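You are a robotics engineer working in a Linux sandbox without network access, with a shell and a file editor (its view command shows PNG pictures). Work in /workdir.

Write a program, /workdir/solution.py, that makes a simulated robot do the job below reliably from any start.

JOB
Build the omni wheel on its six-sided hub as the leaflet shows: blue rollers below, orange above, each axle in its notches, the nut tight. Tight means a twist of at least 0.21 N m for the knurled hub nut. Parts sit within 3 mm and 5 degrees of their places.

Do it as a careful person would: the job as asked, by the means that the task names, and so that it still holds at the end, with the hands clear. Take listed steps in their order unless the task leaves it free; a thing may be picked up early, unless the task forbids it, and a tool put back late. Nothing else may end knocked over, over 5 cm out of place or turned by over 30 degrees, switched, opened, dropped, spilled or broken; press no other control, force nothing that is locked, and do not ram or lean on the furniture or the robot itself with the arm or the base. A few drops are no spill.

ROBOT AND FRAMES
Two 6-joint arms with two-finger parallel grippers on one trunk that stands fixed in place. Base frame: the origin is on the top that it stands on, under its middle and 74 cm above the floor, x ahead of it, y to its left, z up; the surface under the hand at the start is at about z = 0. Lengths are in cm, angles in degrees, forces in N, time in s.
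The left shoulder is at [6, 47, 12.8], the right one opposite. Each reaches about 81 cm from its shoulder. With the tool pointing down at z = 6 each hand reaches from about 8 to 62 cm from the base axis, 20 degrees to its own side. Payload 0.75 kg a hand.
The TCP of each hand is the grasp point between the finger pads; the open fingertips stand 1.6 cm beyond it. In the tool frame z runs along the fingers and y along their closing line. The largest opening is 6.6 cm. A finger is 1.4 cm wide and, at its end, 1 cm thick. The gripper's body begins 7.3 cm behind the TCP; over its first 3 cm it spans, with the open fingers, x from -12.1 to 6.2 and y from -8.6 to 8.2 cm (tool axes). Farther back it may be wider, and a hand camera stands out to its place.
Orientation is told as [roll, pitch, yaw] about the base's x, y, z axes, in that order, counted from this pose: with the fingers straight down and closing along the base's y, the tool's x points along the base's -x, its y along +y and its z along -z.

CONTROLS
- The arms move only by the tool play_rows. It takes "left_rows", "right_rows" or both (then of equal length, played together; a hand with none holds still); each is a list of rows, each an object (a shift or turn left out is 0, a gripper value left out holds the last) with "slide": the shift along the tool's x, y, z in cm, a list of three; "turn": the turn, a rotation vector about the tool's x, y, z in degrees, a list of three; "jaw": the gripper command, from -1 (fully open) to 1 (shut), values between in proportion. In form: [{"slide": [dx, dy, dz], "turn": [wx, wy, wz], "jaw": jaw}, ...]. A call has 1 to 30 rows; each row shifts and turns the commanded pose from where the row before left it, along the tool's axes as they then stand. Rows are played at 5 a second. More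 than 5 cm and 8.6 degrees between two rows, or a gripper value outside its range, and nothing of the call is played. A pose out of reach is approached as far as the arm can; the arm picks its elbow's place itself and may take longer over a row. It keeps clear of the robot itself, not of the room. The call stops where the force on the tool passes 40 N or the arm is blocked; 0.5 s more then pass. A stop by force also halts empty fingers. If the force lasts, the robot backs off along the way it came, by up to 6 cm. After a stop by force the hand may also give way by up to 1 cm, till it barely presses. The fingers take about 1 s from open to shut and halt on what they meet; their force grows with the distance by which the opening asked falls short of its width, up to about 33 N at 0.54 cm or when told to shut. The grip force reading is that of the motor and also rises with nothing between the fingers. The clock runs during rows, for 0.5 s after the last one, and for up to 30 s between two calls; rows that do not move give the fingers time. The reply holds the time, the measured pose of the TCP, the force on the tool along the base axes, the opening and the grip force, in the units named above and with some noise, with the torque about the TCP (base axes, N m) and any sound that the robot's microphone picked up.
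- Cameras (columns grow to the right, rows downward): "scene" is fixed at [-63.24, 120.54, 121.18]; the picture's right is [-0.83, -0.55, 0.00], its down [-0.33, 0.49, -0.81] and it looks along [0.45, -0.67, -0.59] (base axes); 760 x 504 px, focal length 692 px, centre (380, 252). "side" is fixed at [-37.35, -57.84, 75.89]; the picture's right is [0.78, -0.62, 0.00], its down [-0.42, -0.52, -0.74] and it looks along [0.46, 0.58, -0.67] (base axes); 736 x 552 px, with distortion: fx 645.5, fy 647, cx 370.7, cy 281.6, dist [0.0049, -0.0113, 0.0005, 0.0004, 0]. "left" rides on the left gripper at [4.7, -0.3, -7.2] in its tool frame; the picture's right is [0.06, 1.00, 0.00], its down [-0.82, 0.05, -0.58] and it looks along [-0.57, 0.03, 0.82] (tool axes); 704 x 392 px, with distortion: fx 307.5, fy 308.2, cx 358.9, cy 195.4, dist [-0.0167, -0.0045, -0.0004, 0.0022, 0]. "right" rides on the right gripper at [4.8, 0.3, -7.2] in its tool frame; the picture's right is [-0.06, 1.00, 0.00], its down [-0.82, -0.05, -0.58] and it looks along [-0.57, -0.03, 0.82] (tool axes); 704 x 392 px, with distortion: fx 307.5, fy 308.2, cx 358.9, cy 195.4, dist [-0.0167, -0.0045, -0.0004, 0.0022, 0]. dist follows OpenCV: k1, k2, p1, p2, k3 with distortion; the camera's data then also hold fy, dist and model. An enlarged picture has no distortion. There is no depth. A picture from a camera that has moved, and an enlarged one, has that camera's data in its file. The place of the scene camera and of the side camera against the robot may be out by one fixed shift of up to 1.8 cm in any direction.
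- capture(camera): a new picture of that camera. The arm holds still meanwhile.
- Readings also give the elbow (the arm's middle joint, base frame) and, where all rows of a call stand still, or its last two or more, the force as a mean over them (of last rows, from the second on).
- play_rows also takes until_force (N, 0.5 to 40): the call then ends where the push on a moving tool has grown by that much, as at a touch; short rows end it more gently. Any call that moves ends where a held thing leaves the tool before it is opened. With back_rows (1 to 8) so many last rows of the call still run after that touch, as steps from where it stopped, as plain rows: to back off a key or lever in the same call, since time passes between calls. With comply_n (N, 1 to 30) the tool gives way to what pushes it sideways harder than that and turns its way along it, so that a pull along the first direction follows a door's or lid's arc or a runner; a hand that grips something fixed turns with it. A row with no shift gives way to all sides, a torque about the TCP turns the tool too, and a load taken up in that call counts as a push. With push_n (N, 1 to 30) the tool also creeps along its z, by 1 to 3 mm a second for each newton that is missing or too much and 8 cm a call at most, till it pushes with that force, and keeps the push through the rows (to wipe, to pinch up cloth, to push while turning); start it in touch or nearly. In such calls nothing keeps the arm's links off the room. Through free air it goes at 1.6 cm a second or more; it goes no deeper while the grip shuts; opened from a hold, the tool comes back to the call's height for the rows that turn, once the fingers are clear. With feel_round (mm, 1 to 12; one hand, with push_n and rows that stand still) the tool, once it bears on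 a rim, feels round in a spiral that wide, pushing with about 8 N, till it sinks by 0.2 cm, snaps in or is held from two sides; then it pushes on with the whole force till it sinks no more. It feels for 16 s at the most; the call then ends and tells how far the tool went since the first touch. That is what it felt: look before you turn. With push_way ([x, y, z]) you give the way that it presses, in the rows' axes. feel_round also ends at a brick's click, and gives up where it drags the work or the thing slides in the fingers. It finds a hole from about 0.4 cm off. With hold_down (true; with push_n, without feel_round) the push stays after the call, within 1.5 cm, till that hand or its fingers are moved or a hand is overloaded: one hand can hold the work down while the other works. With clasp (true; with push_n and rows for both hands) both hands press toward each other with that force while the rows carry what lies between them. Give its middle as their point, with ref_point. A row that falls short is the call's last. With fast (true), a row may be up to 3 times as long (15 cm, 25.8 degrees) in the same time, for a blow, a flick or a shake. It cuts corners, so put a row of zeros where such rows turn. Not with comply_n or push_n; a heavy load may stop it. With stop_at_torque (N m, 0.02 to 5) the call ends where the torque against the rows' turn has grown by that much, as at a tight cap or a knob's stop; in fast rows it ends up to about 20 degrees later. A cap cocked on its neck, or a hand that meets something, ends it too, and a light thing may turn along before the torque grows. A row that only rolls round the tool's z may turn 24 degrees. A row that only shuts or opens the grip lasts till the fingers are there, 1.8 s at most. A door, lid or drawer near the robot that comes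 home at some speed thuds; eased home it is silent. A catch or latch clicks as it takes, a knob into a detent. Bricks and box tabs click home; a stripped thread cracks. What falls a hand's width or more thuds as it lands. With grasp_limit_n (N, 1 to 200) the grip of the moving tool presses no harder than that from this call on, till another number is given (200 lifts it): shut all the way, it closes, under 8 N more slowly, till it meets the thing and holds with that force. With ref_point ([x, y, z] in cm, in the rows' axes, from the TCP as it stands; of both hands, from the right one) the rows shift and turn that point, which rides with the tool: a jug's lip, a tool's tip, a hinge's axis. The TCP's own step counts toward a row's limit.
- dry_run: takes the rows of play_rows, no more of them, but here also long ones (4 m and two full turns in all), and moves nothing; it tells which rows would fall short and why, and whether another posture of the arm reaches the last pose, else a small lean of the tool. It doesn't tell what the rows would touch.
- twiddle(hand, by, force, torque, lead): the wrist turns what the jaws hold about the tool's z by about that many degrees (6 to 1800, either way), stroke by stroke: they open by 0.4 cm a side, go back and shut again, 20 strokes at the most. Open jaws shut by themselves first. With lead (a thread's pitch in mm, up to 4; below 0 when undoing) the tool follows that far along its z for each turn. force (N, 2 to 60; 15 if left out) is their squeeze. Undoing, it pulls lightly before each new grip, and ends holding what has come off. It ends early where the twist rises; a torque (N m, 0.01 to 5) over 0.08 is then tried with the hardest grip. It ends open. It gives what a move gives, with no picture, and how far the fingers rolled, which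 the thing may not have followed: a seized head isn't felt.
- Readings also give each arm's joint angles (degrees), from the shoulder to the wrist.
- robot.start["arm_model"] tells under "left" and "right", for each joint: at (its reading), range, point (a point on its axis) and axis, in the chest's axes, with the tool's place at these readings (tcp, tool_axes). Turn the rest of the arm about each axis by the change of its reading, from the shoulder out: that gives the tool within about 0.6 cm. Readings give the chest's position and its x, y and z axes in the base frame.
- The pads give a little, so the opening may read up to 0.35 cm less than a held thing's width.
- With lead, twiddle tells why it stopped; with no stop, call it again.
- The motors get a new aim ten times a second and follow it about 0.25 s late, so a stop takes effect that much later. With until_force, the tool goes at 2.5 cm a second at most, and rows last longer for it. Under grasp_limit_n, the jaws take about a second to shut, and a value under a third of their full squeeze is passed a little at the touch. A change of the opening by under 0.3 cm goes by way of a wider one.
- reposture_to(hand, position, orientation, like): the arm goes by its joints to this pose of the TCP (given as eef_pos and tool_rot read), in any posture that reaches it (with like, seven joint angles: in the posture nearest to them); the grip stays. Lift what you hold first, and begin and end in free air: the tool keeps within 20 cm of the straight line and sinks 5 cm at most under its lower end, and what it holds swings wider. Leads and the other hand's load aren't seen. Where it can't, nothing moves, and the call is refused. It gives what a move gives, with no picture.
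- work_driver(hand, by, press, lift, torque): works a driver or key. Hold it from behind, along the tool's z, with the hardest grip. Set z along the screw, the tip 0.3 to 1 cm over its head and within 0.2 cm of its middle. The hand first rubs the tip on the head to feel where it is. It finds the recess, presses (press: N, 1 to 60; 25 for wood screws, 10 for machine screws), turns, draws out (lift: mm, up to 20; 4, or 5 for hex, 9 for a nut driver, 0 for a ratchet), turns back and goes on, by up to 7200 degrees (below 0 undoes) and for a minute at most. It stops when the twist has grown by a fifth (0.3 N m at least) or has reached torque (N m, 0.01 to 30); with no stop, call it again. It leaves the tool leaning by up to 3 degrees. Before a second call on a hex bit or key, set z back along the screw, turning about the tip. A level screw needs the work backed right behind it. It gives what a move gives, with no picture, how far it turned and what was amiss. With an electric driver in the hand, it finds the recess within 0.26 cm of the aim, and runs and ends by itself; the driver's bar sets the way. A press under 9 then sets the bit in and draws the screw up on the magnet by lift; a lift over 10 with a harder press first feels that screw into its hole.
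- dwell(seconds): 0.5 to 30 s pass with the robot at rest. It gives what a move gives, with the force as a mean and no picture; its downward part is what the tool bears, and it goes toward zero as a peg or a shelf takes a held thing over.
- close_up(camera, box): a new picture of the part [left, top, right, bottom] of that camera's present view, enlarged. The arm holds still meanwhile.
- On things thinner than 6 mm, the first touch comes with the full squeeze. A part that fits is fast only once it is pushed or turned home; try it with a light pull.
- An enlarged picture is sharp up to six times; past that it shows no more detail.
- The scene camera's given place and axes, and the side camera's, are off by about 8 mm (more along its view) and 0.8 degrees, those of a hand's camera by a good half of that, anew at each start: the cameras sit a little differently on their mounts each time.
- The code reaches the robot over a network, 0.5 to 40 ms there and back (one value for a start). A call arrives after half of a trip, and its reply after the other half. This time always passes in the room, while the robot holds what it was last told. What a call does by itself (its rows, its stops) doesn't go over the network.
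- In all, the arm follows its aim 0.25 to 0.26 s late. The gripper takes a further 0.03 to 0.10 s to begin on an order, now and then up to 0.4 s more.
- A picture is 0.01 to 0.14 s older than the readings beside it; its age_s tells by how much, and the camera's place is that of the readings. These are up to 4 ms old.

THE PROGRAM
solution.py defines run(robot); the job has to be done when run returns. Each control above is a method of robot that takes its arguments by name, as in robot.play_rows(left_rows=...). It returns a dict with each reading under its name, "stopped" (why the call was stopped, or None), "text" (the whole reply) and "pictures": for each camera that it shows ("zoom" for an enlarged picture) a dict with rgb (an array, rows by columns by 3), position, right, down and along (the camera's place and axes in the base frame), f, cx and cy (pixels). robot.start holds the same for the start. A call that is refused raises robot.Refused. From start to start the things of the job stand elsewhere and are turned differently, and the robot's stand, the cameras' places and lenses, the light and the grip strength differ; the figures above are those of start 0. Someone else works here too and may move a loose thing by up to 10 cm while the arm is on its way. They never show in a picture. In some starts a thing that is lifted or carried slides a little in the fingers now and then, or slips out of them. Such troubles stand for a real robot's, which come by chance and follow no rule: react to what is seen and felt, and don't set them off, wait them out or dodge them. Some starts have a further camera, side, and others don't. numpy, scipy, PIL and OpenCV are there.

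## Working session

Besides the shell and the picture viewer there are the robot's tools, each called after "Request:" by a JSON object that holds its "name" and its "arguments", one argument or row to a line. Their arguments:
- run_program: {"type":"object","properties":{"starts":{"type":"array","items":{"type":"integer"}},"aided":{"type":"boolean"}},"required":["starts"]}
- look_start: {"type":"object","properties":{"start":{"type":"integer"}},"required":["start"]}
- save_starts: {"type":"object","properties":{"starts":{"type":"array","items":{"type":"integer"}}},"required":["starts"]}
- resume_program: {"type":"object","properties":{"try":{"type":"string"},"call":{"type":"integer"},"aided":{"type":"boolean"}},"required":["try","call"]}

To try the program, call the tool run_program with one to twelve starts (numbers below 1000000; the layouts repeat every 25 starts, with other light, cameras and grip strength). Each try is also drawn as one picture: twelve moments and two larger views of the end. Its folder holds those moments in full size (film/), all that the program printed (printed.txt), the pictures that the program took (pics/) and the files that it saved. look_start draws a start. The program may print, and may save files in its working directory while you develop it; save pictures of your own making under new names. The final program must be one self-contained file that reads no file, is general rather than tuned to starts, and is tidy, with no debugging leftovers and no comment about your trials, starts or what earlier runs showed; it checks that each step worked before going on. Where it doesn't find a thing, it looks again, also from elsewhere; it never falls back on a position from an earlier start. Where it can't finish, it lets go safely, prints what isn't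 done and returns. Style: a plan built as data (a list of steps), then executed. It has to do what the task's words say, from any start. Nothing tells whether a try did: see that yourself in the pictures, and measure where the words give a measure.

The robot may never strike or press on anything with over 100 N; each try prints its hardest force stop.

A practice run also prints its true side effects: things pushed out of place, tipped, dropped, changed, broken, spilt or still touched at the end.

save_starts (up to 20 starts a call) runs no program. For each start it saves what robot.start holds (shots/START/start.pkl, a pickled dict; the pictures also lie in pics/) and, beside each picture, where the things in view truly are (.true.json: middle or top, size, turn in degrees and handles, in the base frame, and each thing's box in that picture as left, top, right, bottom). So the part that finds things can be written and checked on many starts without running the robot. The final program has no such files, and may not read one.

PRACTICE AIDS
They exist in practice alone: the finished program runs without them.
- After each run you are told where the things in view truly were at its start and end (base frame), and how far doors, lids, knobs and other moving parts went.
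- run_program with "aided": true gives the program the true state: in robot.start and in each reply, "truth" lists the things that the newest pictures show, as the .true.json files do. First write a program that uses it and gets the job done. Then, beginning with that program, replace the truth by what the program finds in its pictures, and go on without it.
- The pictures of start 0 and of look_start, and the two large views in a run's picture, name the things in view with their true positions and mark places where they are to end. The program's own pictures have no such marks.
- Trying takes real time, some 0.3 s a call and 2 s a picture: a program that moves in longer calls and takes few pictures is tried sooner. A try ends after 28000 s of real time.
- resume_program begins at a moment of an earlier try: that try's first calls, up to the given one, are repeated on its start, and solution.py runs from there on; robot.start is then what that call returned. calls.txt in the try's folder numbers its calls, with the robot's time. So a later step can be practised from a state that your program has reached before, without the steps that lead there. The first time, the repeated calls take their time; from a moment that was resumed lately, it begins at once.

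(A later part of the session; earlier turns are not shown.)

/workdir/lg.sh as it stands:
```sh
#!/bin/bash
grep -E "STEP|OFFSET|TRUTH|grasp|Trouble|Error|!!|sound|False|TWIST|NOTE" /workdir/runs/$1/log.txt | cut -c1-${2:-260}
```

```bash
cd /workdir; cat src/g_job.py
```

```text
# ---------------------------------------------------------------- handling

CRUISE = 10.5
NATURAL_YAW = -90.0
# x, y (to the hand's own side), z, yaw, pitch of the poses from which the table is searched
OUTLOOKS = [(16, 28, 20, -90, 20), (6, 25, 20, -90, 20), (17, 8, 20, -90, 20), (11, 16, 22, -90, 20),
            (23, 26, 24, -100, 20), (0, 24, 22, -100, 25), (17, 34, 22, -170, 15), (18, 14, 24, -170, 15),
            (19, -8, 22, -120, 15)]
PARKED = (20, 34, 20, -50, 0)
ROLLER_LEAN = 8.0
# lean about the axle and pitch about the closing line with which a roller may be taken
ROLLER_TILTS = list(itertools.product((0, 8, -8, 14, -14), (0, 9, -9, 15, -15, 21, -21)))


def own_side(hand, x, y, z, yaw, pitch):
    return pointing_down(x, y * hand.sign, z, yaw * hand.sign, pitch)


def unnatural(hand, at):
    """How far a hand pose's yaw is from the one that suits that arm best."""
    return abs(wrap(yaw_of(at) - 180 - NATURAL_YAW * hand.sign))


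class Builder(Sight):
    """Moves the hands and the parts."""

    def __init__(self, robot):
        super().__init__(robot)
        self.sightings, self.part, self.taken_from = {}, None, None

    # ---- getting about

    def way_to(self, hand, target, then=()):
        """Waypoints over everything on the table to a pose from which others can be reached; None if there are none."""
        if min(self.easel_room(carry(at, GRIPPER_CORNERS)) for at in (target, *then)) < 0.6:
            return None
        here = hand.at
        hop = np.linalg.norm((target - here)[:2, 3]) < 5 and min(here[2, 3], target[2, 3]) > 5
        if self.wheel and min(np.linalg.norm((at - self.wheel.at)[:2, 3]) for at in (here, target)) < 10:
            hop = hop and min(here[2, 3], target[2, 3]) > 8
        lift = [raised(here, CRUISE - here[2, 3])] if here[2, 3] < CRUISE - 1 else []
        drop = [raised(target, CRUISE - target[2, 3])] if target[2, 3] < CRUISE - 1 else []
        middle = [18, 17 * hand.sign, CRUISE + 3]
        ways = [[]] if hop else []
        ways += [lift + via + drop for via in ([], [pose(middle, here[:3, :3])], [pose(middle, target[:3, :3])],
                                               [pose(middle, here[:3, :3]), pose(middle, target[:3, :3])])]
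        return next((way + [target] for way in ways if hand.can_reach(way + [target, *then])), None)

    def travel(self, hand, targets, opening=None):
        """Go to the first of the targets that can be reached."""
        for target in targets:
            way = self.way_to(hand, target)
            if way:
                return hand.move(*way, last_pace=2.5, opening=opening)
        raise Trouble('no way leads there')

    def take_turn(self, hand):
        """Get the other hand out of the way and this one ready."""
        for each in self.hands:
            if not each.aligned:
                each.align_command()
            if each is not hand and np.linalg.norm((each.at - own_side(each, *PARKED))[:3, 3]) > 3:
                self.travel(each, [own_side(each, *PARKED)])

    # ---- finding

    def survey(self, hand, outlook, things):
        """Look from high up and note where things of these kinds may lie."""
        self.travel(hand, [own_side(hand, *outlook)], FULL_OPENING)
        view = self.picture(hand)
        middle = hand.at[:3, 3] + 4 * hand.camera[:3, 2] * [1, 1, 0]
        for thing in things:
            leads = self.leads(hand, view, thing, middle, 20)
            if not thing.kind.small:
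                fit = self.recognise(hand, view, thing, leads)
                rest = leads[0][2, 3] if leads else 0
                place = hand.camera @ fit.at
                nearest = sorted(leads, key=lambda at: np.linalg.norm((at - place)[:2, 3]))[:1]
                leads = [flat(*at[:2, 3], rest, yaw_of(place)) for at in nearest if fit.score > ENOUGH]
            known = self.sightings.get(thing.kind, [])
            self.sightings[thing.kind] = leads + [at for at in known if all(
                np.linalg.norm((at - lead)[:2, 3]) > 2.5 for lead in leads)]

    def viewpoints(self, hand, thing, at):
        """Poses from which a thing at a pose is seen well."""
        top = at[2, 3] + (G['TOP'] if thing is self.wheel else thing.kind.top)
        back = 0.5 if thing.kind.small else 3.0
        for rise, yaw, pitch in itertools.product((3.5, 8), (0, -35, 35, -70), (0, 14, -14)):
            above = pointing_down(*at[:2, 3], top + rise + thing.kind.radius / 3, (NATURAL_YAW + yaw) * hand.sign, pitch)
            yield above @ pose((back, 0, 0))

    def inspect(self, hand, thing, at):
        """Look closely for a thing near a pose, and take it into the filter if it is there."""
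        self.travel(hand, self.viewpoints(hand, thing, at), FULL_OPENING)
        thing.at, thing.holder = at, None
        view = self.picture(hand, thing.bounds(2.0))
        others = [self.in_camera(hand, self.wheel)] if self.wheel and thing is not self.wheel else []
        leads = sorted(self.leads(hand, view, thing, at[:3, 3], 2.5), key=lambda lead: np.linalg.norm((lead - at)[:2, 3]))
        fit = self.recognise(hand, view, thing, leads[:3], others)
        if fit.score < ENOUGH:
            return False
        found = thing.kind.nearest_like(hand.camera @ fit.at, at)
        rests = (0.0,) if thing is self.wheel else (thing.kind.rest, thing.kind.rest - TRAY_FLOOR)
        rest = min(rests, key=lambda height: abs(height - found[2, 3]))
        if thing.kind.small or tilt_of(found) > 7 or abs(found[2, 3] - rest) > 2:
            thing.at = found
            self.adopt(thing, [1, 1, 0.3], [3, 3, 8])
        else:
            thing.at = flat(*found[:2, 3], rest if hand.calibrated else rests[0], yaw_of(found))
            self.adopt(thing, [2, 2, 0.1], [0.2, 0.2, 8])
        expected = self.expect(hand, thing)
        guess = thing.kind.nearest_like(fit.at, expected[0])
        self.correct(expected, self.fit(view, thing, guess, expected[2], 0.15, expected[0], others))
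        return True

    def find(self, hand, thing):
        """Bring a hand over a thing: first where it was last seen, then after looking round."""
        for outlook in [None] + OUTLOOKS:
            try:
                if outlook:
                    self.survey(hand, outlook, [thing])
            except Trouble:
                if not hand.aligned:
                    raise
                continue
            leads = self.sightings.get(thing.kind, [])
            leads.sort(key=lambda at: np.linalg.norm(at[:2, 3] - [16, 0]))
            while leads:
                if self.inspect(hand, thing, leads.pop(0)):
                    return
        raise Trouble('the %s is nowhere to be seen' % thing.kind.name)

    def look_round(self, hand, thing, yaws):
        """See a thing from several sides, which tells the arm's errors."""
        for yaw in yaws:
            top = thing.at[2, 3] + (G['TOP'] if thing is self.wheel else thing.kind.top)
            target = pointing_down(*thing.at[:2, 3], top + 5.5, (NATURAL_YAW + yaw) * hand.sign) @ pose((3, 0, 0))
            way = self.way_to(hand, target)
            if way:
                hand.move(*way, last_pace=2.5)
                if not self.track(hand, self.picture(hand, thing.bounds(1.5)), thing, search=2.5):
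                    raise Trouble('the %s was lost from sight' % thing.kind.name)

    def find_wheel(self, hand):
        self.sightings[self.wheel.kind] = [self.wheel.at]
        self.find(hand, self.wheel)

    # ---- gripping

    def grips(self, hand, thing):
        """Ways to hold a thing, best first: (hand pose in its frame, opening before, width held)."""
        kind, found = thing.kind, []
        if kind.rolls:
            level = inverse(thing.at) @ kind.nearest_like(thing.at, flat(yaw=yaw_of(thing.at)))
            for (lean, pitch), flip in itertools.product(ROLLER_TILTS, (0, 180)):
                at = level @ pose(axes=turn([0, 0, flip]) @ FINGERS_DOWN @ turn([0, pitch, 0]) @ turn([lean, 0, 0]))
                cost = abs(lean) + 3 * abs(pitch) + unnatural(hand, thing.at @ at) / 2.5
                found.append((cost, at @ pose((0, 0, 0.36)), 3.3, 2 * G['RR']))
        elif kind is NUT:
            for yaw in range(0, 360, 20):
                at = pointing_down(0, 0, 0.5, yaw + 20) @ pose(-hand.roll_axis)
                found.append((unnatural(hand, thing.at @ at), at, 4.6, 2 * kind.radius))
        else:
            for yaw, pitch in itertools.product(range(0, 360, 60), (0, 10, -10)):
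                if kind is HUB:
                    at, opening, width = pointing_down(0, 0, 2.6, yaw + 90, pitch), 3.2, 2 * G['POST']
                else:
                    height = getattr(thing, 'level', 0) + max(kind.top - 0.95, 0.15)
                    at, opening, width = pointing_down(0, 0, height, yaw + 90 + POCKET_YAW[kind], pitch), 5.5, 3.6
                found.append((unnatural(hand, thing.at @ at) + 8 * abs(pitch), at, opening, width))
        return [grip[1:] for grip in sorted(found, key=lambda grip: grip[0])]

    def hits_post(self, at, opening):
        """Whether a finger at a hand pose would meet the hub's post."""
        rises = np.arange(0, 6, 0.5)
        faces = [np.c_[0 * rises, side * (opening / 2 + inset + slope * rises), -rises]
                 for side in (-1, 1) for inset, slope in ((0, 0.09), (0.5, 0.15), (1.0, 0), (0.15, 0.44))]
        x, y, z = carry(inverse(self.wheel.at) @ at, np.vstack(faces)).T
        return np.any(np.hypot(x, y) < np.interp(z, [G['POSTZ'], G['NECKZ'], G['TOP']], [1.05, 0.6, 0.6], right=0))

    def grasp(self, hand, thing):
        """Close the fingers on a thing that the hand is over."""
        clear = thing.kind.top + 1.2 if thing.kind.rolls else 2.0
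        for grip, opening, width in self.grips(hand, thing):
            target = thing.at @ grip
            if thing.kind.rolls and self.hits_post(target, opening):
                continue
            over = raised(target, max(clear + 1.5, G['TOP'] + 1.5 - target[2, 3] if thing is self.wheel else 0))
            margin = [nudged(target, np.r_[dx, dy, -0.2, 0, 0, 0]) for dx, dy in ((0.4, 0), (0, 0.4), (-0.4, 0), (0, -0.4))]
            way = self.way_to(hand, over, margin)
            if way:
                break
        else:
            raise Trouble('the %s cannot be reached' % thing.kind.name)
        hand.move(*way, raised(target, clear), last_pace=1.0, opening=opening)
        others = [self.in_camera(hand, self.wheel)] if thing is not self.wheel else []
        if not self.track(hand, self.picture(hand, thing.bounds(0.4)), thing, others):
            raise Trouble('the %s is no longer where it was' % thing.kind.name)
        if not hand.land(thing.at @ grip, 1.5, 0.2, 0.12):
            raise Trouble('the fingers do not get round the %s' % thing.kind.name)
        before = hand.at
        hand.open_to(0.0)
        if abs(hand.opening - width) > 0.7:
            raise Trouble('the fingers closed to %.1f cm on the %s' % (hand.opening, thing.kind.name))
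        self.taken_from, hand.width = thing.at, hand.opening
        thing.at, thing.holder = inverse(before) @ thing.at, hand
        thing.at[1, 3] = 0
        self.adopt(thing, [0.12, 0.12, 0.12], [3, 3, 3])

    def pick(self, hand, kind):
        self.part = Thing(kind, pose(), self.PART)
        self.find(hand, self.part)
        self.grasp(hand, self.part)
        hand.move(raised(hand.at, 2.5), last_pace=1.2)
        self.check_hold(hand)
        return self.part

    def check_hold(self, hand):
        if hand.opening < hand.width - 0.8:
            raise Trouble('the part has slipped out of the fingers')

    def aim(self, hand, thing, seat):
        """The hand pose that puts what it holds at a pose."""
        held = thing.at
        if thing.kind.rolls:
            held = thing.kind.nearest_like(held, pose(axes=np.c_[held[:3, 0], held[:3, 1], -UP]))
        return seat @ inverse(held)

    def see_both(self, hand):
        """Measure the held part and the wheel under it."""
        part, wheel = self.part, self.wheel
        self.check_hold(hand)
        self.loosen(part, [0.06] * 3, [1.5] * 3)
        self.loosen(wheel, [0.05, 0.05, 0.02], [0.2, 0.2, 0.7])
        view = self.picture(hand, np.vstack([part.bounds(0.3), wheel.bounds(0.3)]))
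        if not self.track(hand, view, part, [self.in_camera(hand, wheel)]):
            self.loosen(part, [0.4] * 3, [10] * 3)
            if not self.track(hand, view, part, [self.in_camera(hand, wheel)]):
                raise Trouble('the %s does not sit in the fingers as it did' % part.kind.name)
        if not self.track(hand, view, wheel, [self.in_camera(hand, part)], search=2.0):
            raise Trouble('the wheel is no longer where it was')

    def offset(self, seat):
        """How the part lies against its seat on the wheel, in the seat's axes."""
        at = inverse(self.wheel.at @ seat) @ self.part.place
        return gap(self.part.kind.nearest_like(at, pose()), pose())

    def let_go(self, hand, thing, rise):
        thing.at, thing.holder = thing.place, None
        self.adopt(thing, [0.15, 0.15, 0.2], [3, 3, 3])
        hand.open_to(hand.opening + 0.6)
        back = hand.at @ pose((0, 0, -1.8))
        hand.move(back, raised(back, rise - 1.8), pace=1.0, last_pace=2.5)

    def check_seat(self, hand, seat, limits):
        """Look at a part that was let go on the wheel; count it in if it is home."""
        part, wheel = self.part, self.wheel
        hand.open_to(FULL_OPENING)
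        self.loosen(wheel, [0.12, 0.12, 0.03], [0.2, 0.2, 1.5])
        part.at = part.kind.nearest_like(wheel.at @ seat, part.at)
        view = self.picture(hand, np.vstack([part.bounds(0.5), wheel.bounds(0.5)]))
        seen = self.track(hand, view, wheel, [self.in_camera(hand, part)], search=2.0)
        part.at = part.kind.nearest_like(wheel.at @ seat, part.at)
        seen = seen and self.track(hand, view, part, [self.in_camera(hand, wheel)])
        if not seen or np.any(np.abs(self.offset(seat)) > limits):
            self.sightings.setdefault(part.kind, []).append(part.at)
            raise Trouble('the %s is not home' % part.kind.name)
        if not part.kind.rolls:
            wheel.at = nudged(wheel.at, np.r_[0, 0, 0, 0, 0, self.offset(seat)[5]])
        wheel.add(part.kind, seat)

    def carry_over(self, hand, seats, rise):
        """Bring the held part over the first seat that can be reached; gives that seat and the way it is turned."""
        for seat, turned in seats:
            target = self.aim(hand, self.part, self.wheel.at @ seat @ turned)
            margin = [nudged(target, np.r_[dx, dy, -0.2, 0, 0, 0]) for dx, dy in ((0.4, 0), (0, 0.4), (-0.4, 0), (0, -0.4))]
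            way = self.way_to(hand, raised(target, rise), margin)
            if way:
                hand.move(*way, last_pace=1.5)
                return seat, turned
        raise Trouble('the %s cannot be brought to its place' % self.part.kind.name)

    # ---- the steps

    def get_ready(self, side, kinds):
        """Let a hand learn its errors and see what lies on its side."""
        hand = self.hands[side]
        for each in self.hands:
            if not each.aligned:
                each.align_command()
        if hand.at[0, 3] > 26:
            hand.move(nudged(hand.at, np.r_[24 - hand.at[0, 3], -np.clip(hand.at[1, 3] * hand.sign - 34, 0, 12) * hand.sign, 1, 0, 0, 0]), last_pace=3.0)
        for outlook in OUTLOOKS:
            self.travel(hand, [own_side(hand, *outlook)], FULL_OPENING)
            if self.measure_fingers(hand):
                break
        else:
            raise Trouble('the camera does not make out the fingers')
        self.survey(hand, OUTLOOKS[0], [Thing(kind, pose(), None) for kind in kinds])
        plate = Thing(kinds[0], pose(), self.PART)
        self.find(hand, plate)
        self.look_round(hand, plate, (-50, 50, 0))
        hand.calibrated, self.sightings[plate.kind] = True, [plate.at]
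        self.travel(hand, [own_side(hand, *PARKED)])

    def stand_hub(self, side):
        """Find the hub and see that the hands will have room all round it."""
        hand = self.hands[side]
        self.take_turn(hand)
        if self.easel is None:
            self.travel(hand, [own_side(hand, 13, 3, 20, -10, 0)])
            self.measure_easel(hand, self.picture(hand))
        hub = self.wheel or Wheel(pose(), self.WHEEL)
        self.survey(hand, OUTLOOKS[2], [hub])
        self.wheel = hub
        self.find(hand, hub)
        self.look_round(hand, hub, (-35,))
        x, y = hub.at[:2, 3]
        farthest = x + self.easel_room(hub.at[None, :3, 3]) - 11.2
        if 15.3 < x < farthest:
            return
        goal = flat(np.clip(x, 15.8, max(farthest - 0.4, 15.8)), y, 0, yaw_of(hub.at))
        self.grasp(hand, hub)
        hand.move(raised(hand.at, 0.8), raised(self.aim(hand, hub, goal), 0.8), self.aim(hand, hub, goal), pace=1.0)
        self.let_go(hand, hub, 9.0)
        self.find_wheel(hand)

    def put_plate(self, side, kind):
        """Slide a carrier or the cover down the post."""
        hand, wheel = self.hands[side], self.wheel
        self.take_turn(hand)
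        self.find_wheel(hand)
        part = self.pick(hand, kind)
        seat = flat(z=wheel.height)
        turns = sorted((flat(yaw=60 * k) for k in range(6)),
                       key=lambda turned: unnatural(hand, self.aim(hand, part, wheel.at @ turned)))
        _, turned = self.carry_over(hand, [(seat, turned) for turned in turns], G['TOP'] + 1.0 - wheel.height)
        for _ in range(4):
            self.see_both(hand)
            entry = self.aim(hand, part, wheel.at @ flat(z=G['NECKZ'] + 0.35) @ turned)
            hand.land(entry, 1.5, 0.12, 0.25)
            hand.move(self.aim(hand, part, wheel.at @ raised(seat, 0.08) @ turned), last_pace=0.6, free=False)
            self.see_both(hand)
            if self.offset(seat)[2] < 0.35:
                break
            hand.move(raised(entry, 1.5))
        else:
            raise Trouble('the %s does not go down the post' % kind.name)
        self.let_go(hand, part, G['TOP'] + 3.5 - hand.at[2, 3])
        self.check_seat(hand, seat, [0.2, 0.2, 0.18, 2, 2, 5])

    def put_roller(self, side, kind):
        """Lay a roller's axle into a pair of free notches."""
        hand, wheel = self.hands[side], self.wheel
        self.take_turn(hand)
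        part = self.pick(hand, kind)
        options = [(seat, pose(axes=turn([lean, 0, 0]) @ turn([0, 0, flip])), lean)
                   for seat in wheel.free_notches() for flip in (0, 180) for lean in (18, 13, 8)]
        options.sort(key=lambda option: unnatural(hand, self.aim(hand, part, wheel.at @ option[0] @ option[1])) - 10 * option[2])
        options = [option[:2] for option in options]
        seat, turned = self.carry_over(hand, options, 3.0)
        self.see_both(hand)
        for _ in range(8):
            corners = carry(self.aim(hand, part, seat @ turned), [[x, y, 0] for x in (-0.7, 0.7) for y in (-2.05, 2.05)])
            rise = max(0.3, wheel.height + 0.15 - corners[np.hypot(*corners[:, :2].T) < G['ORBIT'], 2].min())
            hover = self.aim(hand, part, wheel.at @ raised(seat, 1.6) @ turned)
            hand.move(raised(hover, 1.2))
            hand.land(hover, 1.2, 0.08, 0.2)
            self.see_both(hand)
            if np.any(np.abs(self.offset(seat)[[0, 1, 5]]) > [0.1, 0.14, 3.5]):
                continue
            hand.sink(self.offset(seat)[2] - 0.95)
            if np.any(np.abs(self.offset(seat)[:3] - [0, 0, 0.95]) > [0.17, 0.2, 0.17]):
                continue
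            hand.sink(self.offset(seat)[2] - rise)
            self.see_both(hand)
            if np.all(np.abs(self.offset(seat) - [0, 0, rise, 0, 0, 0]) < [0.16, 0.13, 0.25, 90, 5, 4]):
                break
        else:
            raise Trouble('the %s does not go into its notches' % kind.name)
        self.let_go(hand, part, 6.0)
        self.check_seat(hand, seat, [0.2, 0.15, 0.17, 90, 5, 4])
```

```bash
cd /workdir; cat dev/hooks.py dev/e9.py; cat dev/RESUME; ls runs; ls runs/021_start3 | head -50
```

```text
# ================= dev hooks
import pickle,time,traceback,os,glob
from PIL import Image
np.set_printoptions(precision=2,suppress=True,linewidth=190)
class D: n=0;calls=0;log=None;truth={};view=None;im=None;clock=0;robot=None
def say(*a):
    if D.log is None: D.log=open('log.txt','w')
    print('[%d c%d t%.0f]'%(D.n,D.calls,D.clock),*a,file=D.log,flush=True)
class Spy:
    def __init__(s,r): s.r=r;s.start=r.start;s.Refused=r.Refused;s.keep(r.start)
    def keep(s,r):
        D.clock=r.get('clock',D.clock)
        if r.get('truth'): D.truth=r['truth']
    def __getattr__(s,n):
        def f(**k):
            D.calls+=1;r=getattr(s.r,n)(**k);s.keep(r)
            if r.get('stopped') or (n!='dry_run' and 'short' in r['text']): say('!!',n,r['stopped'],r['text'][:300])
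            if 'sound' in r['text'] or 'hear' in r['text']: say('sound',[l for l in r['text'].split('\n') if 'sound' in l or 'hear' in l])
            return r
        return f
def flush():
    if D.im is not None: Image.fromarray(D.im).save('p%03d.jpg'%D.n,quality=85);D.im=None
def wrapm(cls,name):
    def deco(f):
        old=getattr(cls,name);setattr(cls,name,lambda *a,**k:f(old,*a,**k))
    return deco
@wrapm(Sight,'picture')
def _(old,s,hand,*a,**k):
    flush();v=old(s,hand,*a,**k);D.n+=1;D.im=(255*(v.rgb/255.)**.75).astype(np.uint8);D.view=v;return v
@wrapm(Belief,'correct')
def _(old,s,e,fit):
    say('   fit %.2f n%d inn'%(fit.score,fit.count),gap(fit.at,e[0]),'sd',np.sqrt(np.diag(e[2]))[[0,1,2,5]]);old(s,e,fit)
    rows=getattr(fit,'rows',None)
    if rows is not None:
        for p in D.view.pixels(carry(fit.at,rows[::2,:3])): cv2.circle(D.im,tuple(np.round(p).astype(int)),0,(255,0,255),-1)
_fs=fit_shape
def fit_shape(view,shape,guess,prior,reach=.3,others=(),anchor=None):
    f=_fs(view,shape,guess,prior,reach,others,anchor)
    if f.count: f.rows=LAST[0]
    return f
LAST=[None];_ve=visible_edges
def visible_edges(*a):
    LAST[0]=_ve(*a);return LAST[0]
@wrapm(Sight,'fit')
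def _(old,s,view,thing,*a,**k):
    f=old(s,view,thing,*a,**k);D.scores=getattr(D,'scores',[])+[round(f.score,2)];return f
for _n in ('track','recognise','inspect','survey','grasp','see_both','check_seat','measure_fingers','measure_easel'):
    def mk(n):
        @wrapm(Builder,n)
        def _(old,s,hand,*a,**k):
            D.scores=[];t=time.process_time();r=old(s,hand,*a,**k)
            th=[x for x in a if isinstance(x,Thing)]
            if n in('track','recognise'): say('  ',n,'wheel' if th[0] is s.wheel else th[0].kind.name,r if n=='track' else '',np.array(D.scores),'%.1fs'%(time.process_time()-t))
            if n=='inspect': say(n,th[0].kind.name,r,th[0].at[:3,3],'%.1f'%yaw_of(th[0].at))
            if n=='survey': say(n,{k.name:[at[:2,3].round(1).tolist() for at in v] for k,v in s.sightings.items()})
            if n=='grasp': say(n,th[0].kind.name,'w',hand.opening,'in hand',th[0].at[:3,3])
            if n=='see_both': say(n,'in hand',s.part.at[:3,3],'w',hand.opening,'wheel',s.wheel.at[:3,3],'%.1f'%yaw_of(s.wheel.at))
            if n=='measure_easel': say(n,r and s.easel[:2,3],r and yaw_of(s.easel))
            return r
    mk(_n)
@wrapm(Builder,'offset')
def _(old,s,seat):
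    r=old(s,seat);say('OFFSET',r);return r
@wrapm(Hand,'move')
def _(old,h,*t,**k):
    old(h,*t,**k);say(' move',h.side[0],t[-1][:3,3].round(1),'yaw %.0f'%wrap(yaw_of(t[-1])-180),'miss',gap(h.at,t[-1])[:3])
def truth_line():
    hub=[t for t in D.truth if 'sided' in t['name']]
    if hub:
        c=np.array(hub[0]['centre']);say('TRUTH hub',c,hub[0]['yaw'],hub[0]['tilt'],[(t['name'][:3],'r%.1f'%np.hypot(*(t['centre']-c)[:2]),t['centre'][2],t['yaw'],t['tilt']) for t in D.truth if t is not hub[0] and np.hypot(*(t['centre']-c)[:2])<7])
def snapshot(b,k):
    r=b.robot;b.robot=None
    for h in b.hands: h.robot=None
    kinds={v:n for n,v in globals().items() if isinstance(v,Kind)}
    st=dict(cov=b.covariance,easel=b.easel,sight={kinds[k]:v for k,v in b.sightings.items()},hands=[{n:getattr(h,n) for n in ('errors','command','aligned','joints_at_look','calibrated','width','mount')}|dict(g=h.lag.gains,s=h.lag.spreads) for h in b.hands],wheel=b.wheel and (b.wheel.at,[(kinds[k],a) for k,a in b.wheel.members]),start={k:v for k,v in r.start.items()},calls=D.calls,step=k)
    pickle.dump(st,open('state%02d.pkl'%k,'wb'));b.robot=r
    for h in b.hands: h.robot=r
def restore(robot,f):
    st=pickle.load(open(f,'rb'));now=robot.start;robot.start=st['start'];b=Builder(robot);b.covariance=st['cov'];b.easel=st['easel'];b.sightings={globals()[k]:v for k,v in st['sight'].items()};D.calls=st['calls']
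    r=robot.dwell(seconds=.5)
    for h,d in zip(b.hands,st['hands']):
        h.lag.gains,h.lag.spreads=d.pop('g'),d.pop('s');h.__dict__.update(d);h.read(r)
    if st['wheel']:
        b.wheel=Wheel(st['wheel'][0],b.WHEEL);b.things[b.WHEEL.start]=b.wheel
        for k,a in st['wheel'][1][1:]: b.wheel.add(globals()[k],a)
    return b,st['step']
def run(robot):
    robot=Spy(robot);k0=0
    if os.path.exists('/workdir/dev/RESUME') and robot.start['clock']>1: b,k0=restore(robot,open('/workdir/dev/RESUME').read().strip())
    else: b=Builder(robot)
    plan=[('get_ready',0,[LOWER,BLUE,NUT]),('get_ready',1,[MIDDLE,STAR,ORANGE]),('stand_hub',0),('put_plate',0,LOWER)]+[('put_roller',0,BLUE)]*6+[('put_plate',1,MIDDLE)]+[('put_roller',1,ORANGE)]*6+[('put_plate',1,STAR)]
    try:
        for k,(n,*a) in enumerate(plan):
            if k<k0: continue
            snapshot(b,k);say('STEP',k,n);getattr(b,n)(*a);truth_line()
        snapshot(b,k+1)
    except Exception: say(traceback.format_exc());print(k,traceback.format_exc()[-100:])
    flush()
    for h in b.hands: say(h.errors,'\n',h.lag.gains.T)
003_start0
004_start0
005_start0
006_start2
006_start3
007_start3
008_start3
008_start5
009_start3
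010_start0
011_start21
011_start3
012_start3
012_start5
013_start3
014_start3
015_start3
016_start3
016_start5
017_start3
018_start3
019_start3
020_start3
021_start3
calls.txt
film
film.png
log.txt
p001.jpg
p002.jpg
p003.jpg
p004.jpg
p005.jpg
p006.jpg
p007.jpg
p008.jpg
p009.jpg
p010.jpg
p011.jpg
p012.jpg
p013.jpg
p014.jpg
p015.jpg
p016.jpg
p017.jpg
p018.jpg
p019.jpg
p020.jpg
p021.jpg
p022.jpg
p023.jpg
p024.jpg
p025.jpg
p026.jpg
p027.jpg
p028.jpg
p029.jpg
p030.jpg
p031.jpg
p032.jpg
p033.jpg
p034.jpg
p035.jpg
p036.jpg
p037.jpg
p038.jpg
p039.jpg
p040.jpg
p041.jpg
p042.jpg
p043.jpg
p044.jpg
p045.jpg
p046.jpgcat: dev/RESUME: No such file or directory
```

```bash
cd /workdir; ./lg.sh 021_start3 200 | tail -90; tail -30 runs/021_start3/log.txt | cut -c1-220
```

```text
[0 c0 t0] STEP 0 get_ready
[6 c23 t23] TRUTH hub [17.4 -1.   3.5] -77.0 0 []
[6 c23 t23] STEP 1 get_ready
[12 c44 t44] TRUTH hub [17.4 -1.   3.5] -77.0 0 []
[12 c44 t44] STEP 2 stand_hub
[16 c56 t55] TRUTH hub [17.4 -1.   3.5] -77.0 0 []
[16 c56 t55] STEP 3 put_plate
[19 c67 t71] grasp lower carrier w 3.62 in hand [0.06 0.   0.69]
[21 c74 t80] OFFSET [ 0.06 -0.01  0.08  0.44 -0.44  0.58]
[22 c78 t85] OFFSET [ 0.07  0.04  0.09 -0.03  0.02  1.57]
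[22 c78 t85] OFFSET [ 0.07  0.04  0.09 -0.03  0.02  1.57]
[22 c78 t85] TRUTH hub [17.4 -1.1  3.5] -77.0 0 [('low', 'r0.1', 1.6, -75.0, 0)]
[22 c78 t85] STEP 4 put_roller
[24 c86 t93] grasp blue roller w 2.03 in hand [ 0.06  0.   -0.37]
[26 c99 t110] OFFSET [-0.11 -0.01  1.56 -0.    0.44  0.17]
[27 c102 t113] OFFSET [ 0.   -0.04  1.63 -0.   -0.31 -0.13]
[27 c102 t113] OFFSET [ 0.   -0.04  1.63 -0.   -0.31 -0.13]
[27 c103 t115] OFFSET [ 0.01 -0.02  0.87  0.   -0.41  0.07]
[27 c103 t115] OFFSET [ 0.01 -0.02  0.87  0.   -0.41  0.07]
[28 c105 t116] OFFSET [ 0.   -0.    0.42  0.    0.17 -0.27]
[29 c109 t120] OFFSET [ 0.05  0.09 -0.02  0.    0.03 -0.19]
[29 c109 t120] TRUTH hub [17.4 -1.1  3.5] -77.0 0 [('low', 'r0.1', 1.6, -75.0, 0), ('blu', 'r4.0', 2.0, -105.0, 7)]
[29 c109 t120] STEP 5 put_roller
[31 c117 t130] grasp blue roller w 2.03 in hand [-0.09  0.   -0.39]
[33 c128 t139] OFFSET [-0.06  0.02  1.56 -0.    0.    0.  ]
[33 c128 t139] OFFSET [-0.06  0.02  1.56 -0.    0.    0.  ]
[33 c129 t140] OFFSET [-0.16  0.03  1.02 -0.    0.11  0.1 ]
[33 c129 t140] OFFSET [-0.16  0.03  1.02 -0.    0.11  0.1 ]
[34 c131 t141] OFFSET [-0.08  0.05  0.45 -0.01  0.58  1.72]
[35 c135 t146] OFFSET [-0.01  0.07  0.01 -0.   -0.23 -0.5 ]
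[35 c135 t146] TRUTH hub [17.4 -1.1  3.5] -77.0 0 [('low', 'r0.1', 1.6, -77.0, 0), ('blu', 'r4.0', 2.0, -47.0, 4), ('blu', 'r3.9', 2.0, -107.0, 9)]
[35 c135 t146] STEP 6 put_roller
[37 c143 t156] grasp blue roller w 2.06 in hand [-0.07  0.   -0.38]
[39 c154 t165] OFFSET [ 0.03 -0.03  1.45 -0.    0.2   0.51]
[39 c154 t165] OFFSET [ 0.03 -0.03  1.45 -0.    0.2   0.51]
[39 c155 t167] OFFSET [-0.01  0.02  0.81 -0.    0.2   0.61]
[39 c155 t167] OFFSET [-0.01  0.02  0.81 -0.    0.2   0.61]
[40 c157 t168] OFFSET [-0.04  0.02  0.5  -0.    0.23  0.56]
[41 c161 t173] OFFSET [-0.04  0.06 -0.02  0.   -0.22  0.55]
[41 c161 t173] TRUTH hub [17.4 -1.1  3.5] -77.0 0 [('low', 'r0.1', 1.6, -77.0, 0), ('blu', 'r4.1', 2.0, -47.0, 4), ('blu', 'r3.9', 2.0, -47.0, 16), ('blu', 'r3.9', 2.0, -107.0, 9)]
[41 c161 t173] STEP 7 put_roller
[43 c171 t184] grasp blue roller w 2.05 in hand [ 0.14  0.   -0.35]
[45 c182 t193] OFFSET [ 0.03 -0.01  1.64 -0.   -0.19 -0.29]
[45 c182 t193] OFFSET [ 0.03 -0.01  1.64 -0.   -0.19 -0.29]
[45 c183 t195] OFFSET [ 0.12 -0.06  0.9  -0.   -0.19 -0.29]
[45 c183 t195] OFFSET [ 0.12 -0.06  0.9  -0.   -0.19 -0.29]
[46 c185 t196] OFFSET [ 0.1  -0.01  0.5   0.   -0.34  0.06]
[47 c189 t201] OFFSET [ 0.    0.01 -0.03 -0.    0.07  0.29]
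[47 c189 t201] TRUTH hub [17.4 -1.1  3.5] -77.0 0 [('low', 'r0.1', 1.6, -78.0, 0), ('blu', 'r4.0', 2.0, -48.0, 3), ('blu', 'r4.1', 2.0, -108.0, 4), ('blu', 'r4.0', 2.0, -47.0, 16), ('blu', 'r4.0', 2.0
[47 c189 t201] STEP 8 put_roller
[49 c197 t210] grasp blue roller w 2.04 in hand [-0.04  0.   -0.35]
[51 c204 t220] OFFSET [ 0.04 -0.05  1.63  0.   -0.39  0.02]
[51 c204 t220] OFFSET [ 0.04 -0.05  1.63  0.   -0.39  0.02]
[51 c205 t222] OFFSET [ 0.08 -0.01  0.98  0.   -0.49  0.12]
[51 c205 t222] OFFSET [ 0.08 -0.01  0.98  0.   -0.49  0.12]
[52 c207 t223] OFFSET [ 0.07  0.01  0.22 -0.   -1.09 -0.34]
[53 c211 t228] OFFSET [ 0.07 -0.    0.   -0.    0.03  0.2 ]
[53 c211 t228] TRUTH hub [17.4 -1.   3.5] -77.0 0 [('low', 'r0.0', 1.6, -77.0, 0), ('blu', 'r4.0', 2.0, -167.0, 17), ('blu', 'r4.0', 2.0, -48.0, 3), ('blu', 'r4.1', 2.0, -107.0, 4), ('blu', 'r4.0', 2.
[53 c211 t228] STEP 9 put_roller
[57 c225 t242] grasp blue roller w 2.04 in hand [-0.   0.  -0.4]
[59 c238 t262] OFFSET [ 0.09  0.22  1.14  0.   -0.21  0.09]
[60 c245 t272] OFFSET [-0.01 -0.06  1.64 -0.   -0.2  -0.08]
[60 c245 t272] OFFSET [-0.01 -0.06  1.64 -0.   -0.2  -0.08]
[60 c246 t274] OFFSET [-0.02  0.03  0.84 -0.   -0.19 -0.08]
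[60 c246 t274] OFFSET [-0.02  0.03  0.84 -0.   -0.19 -0.08]
[61 c248 t275] OFFSET [-0.03  0.13  0.57  0.    0.2  -0.17]
[62 c252 t280] OFFSET [ 0.02  0.08 -0.05  0.    0.38 -0.2 ]
[62 c252 t280] TRUTH hub [17.4 -1.   3.5] -77.0 0 [('low', 'r0.0', 1.6, -77.0, 0), ('blu', 'r4.0', 2.0, -167.0, 17), ('blu', 'r3.9', 2.0, -168.0, 7), ('blu', 'r4.0', 2.0, -48.0, 3), ('blu', 'r4.1', 2.
[62 c252 t280] STEP 10 put_plate
[65 c265 t301] grasp middle carrier w 3.69 in hand [0.16 0.   1.48]
[67 c274 t313] OFFSET [-0.01 -0.12  0.27 -0.03 -0.33 -0.2 ]
[68 c278 t318] OFFSET [-0.06 -0.15  0.27  0.2  -0.65  0.39]
    snapshot(b,k);say('STEP',k,n);getattr(b,n)(*a);truth_line()
    raise Trouble('the %s is not home' % part.kind.name)
<run_path>.Trouble: the middle carrier is not home
[68 c278 t318]    fit 0.83 n1004 inn [-0.03  0.04 -0.32 -0.53 -0.12 -0.57] sd [0.67 0.32 0.28 3.13]
[68 c278 t318]    track middle carrier True [0.83] 0.2s
[68 c278 t318] OFFSET [-0.06 -0.15  0.27  0.2  -0.65  0.39]
[68 c278 t318] Traceback (most recent call last):
  File "solution.py", line 1506, in run
    snapshot(b,k);say('STEP',k,n);getattr(b,n)(*a);truth_line()
                                  ~~~~~~~~~~~~^^^^
  File "solution.py", line 1377, in put_plate
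    self.check_seat(hand, seat, [0.2, 0.2, 0.18, 2, 2, 5])
    ~~~~~~~~~~~~~~~^^^^^^^^^^^^^^^^^^^^^^^^^^^^^^^^^^^^^^^
  File "solution.py", line 1436, in <lambda>
    old=getattr(cls,name);setattr(cls,name,lambda *a,**k:f(old,*a,**k))
                                                         ~^^^^^^^^^^^^
  File "solution.py", line 1462, in _
    D.scores=[];t=time.process_time();r=old(s,hand,*a,**k)
                                        ~~~^^^^^^^^^^^^^^^
  File "solution.py", line 1294, in check_seat
    raise Trouble('the %s is not home' % part.kind.name)
<run_path>.Trouble: the middle carrier is not home

[68 c278 t318] [ 0.07  0.34 -0.54 -0.1   1.81 -2.63  0.64  0.24  0.08 -0.   -0.22 -0.08  0.45  0.26 -0.28 -0.48 -0.49] 
 [[-0.05  0.18 -0.01  0.07  0.09 -0.07]
 [ 1.    1.53  1.3   1.24  0.95  1.  ]
 [ 0.27 -0.06  0.35  0.07  0.09  0.18]
 [ 0.    0.79  0.24  0.02  0.04  0.  ]]
[68 c278 t318] [-0.13  0.3  -1.01  1.27 -0.77 -3.03  1.05  0.71  0.03  0.02 -0.1   0.22 -0.14 -0.21  0.05 -0.81  0.31] 
 [[-0.06  0.03 -0.22 -0.01  0.08 -0.15]
 [ 1.    1.11  1.3   1.    1.    1.  ]
 [ 0.33  0.2   0.32  0.06  0.05  0.29]
 [ 0.    0.48  0.23 -0.    0.   -0.  ]]
```

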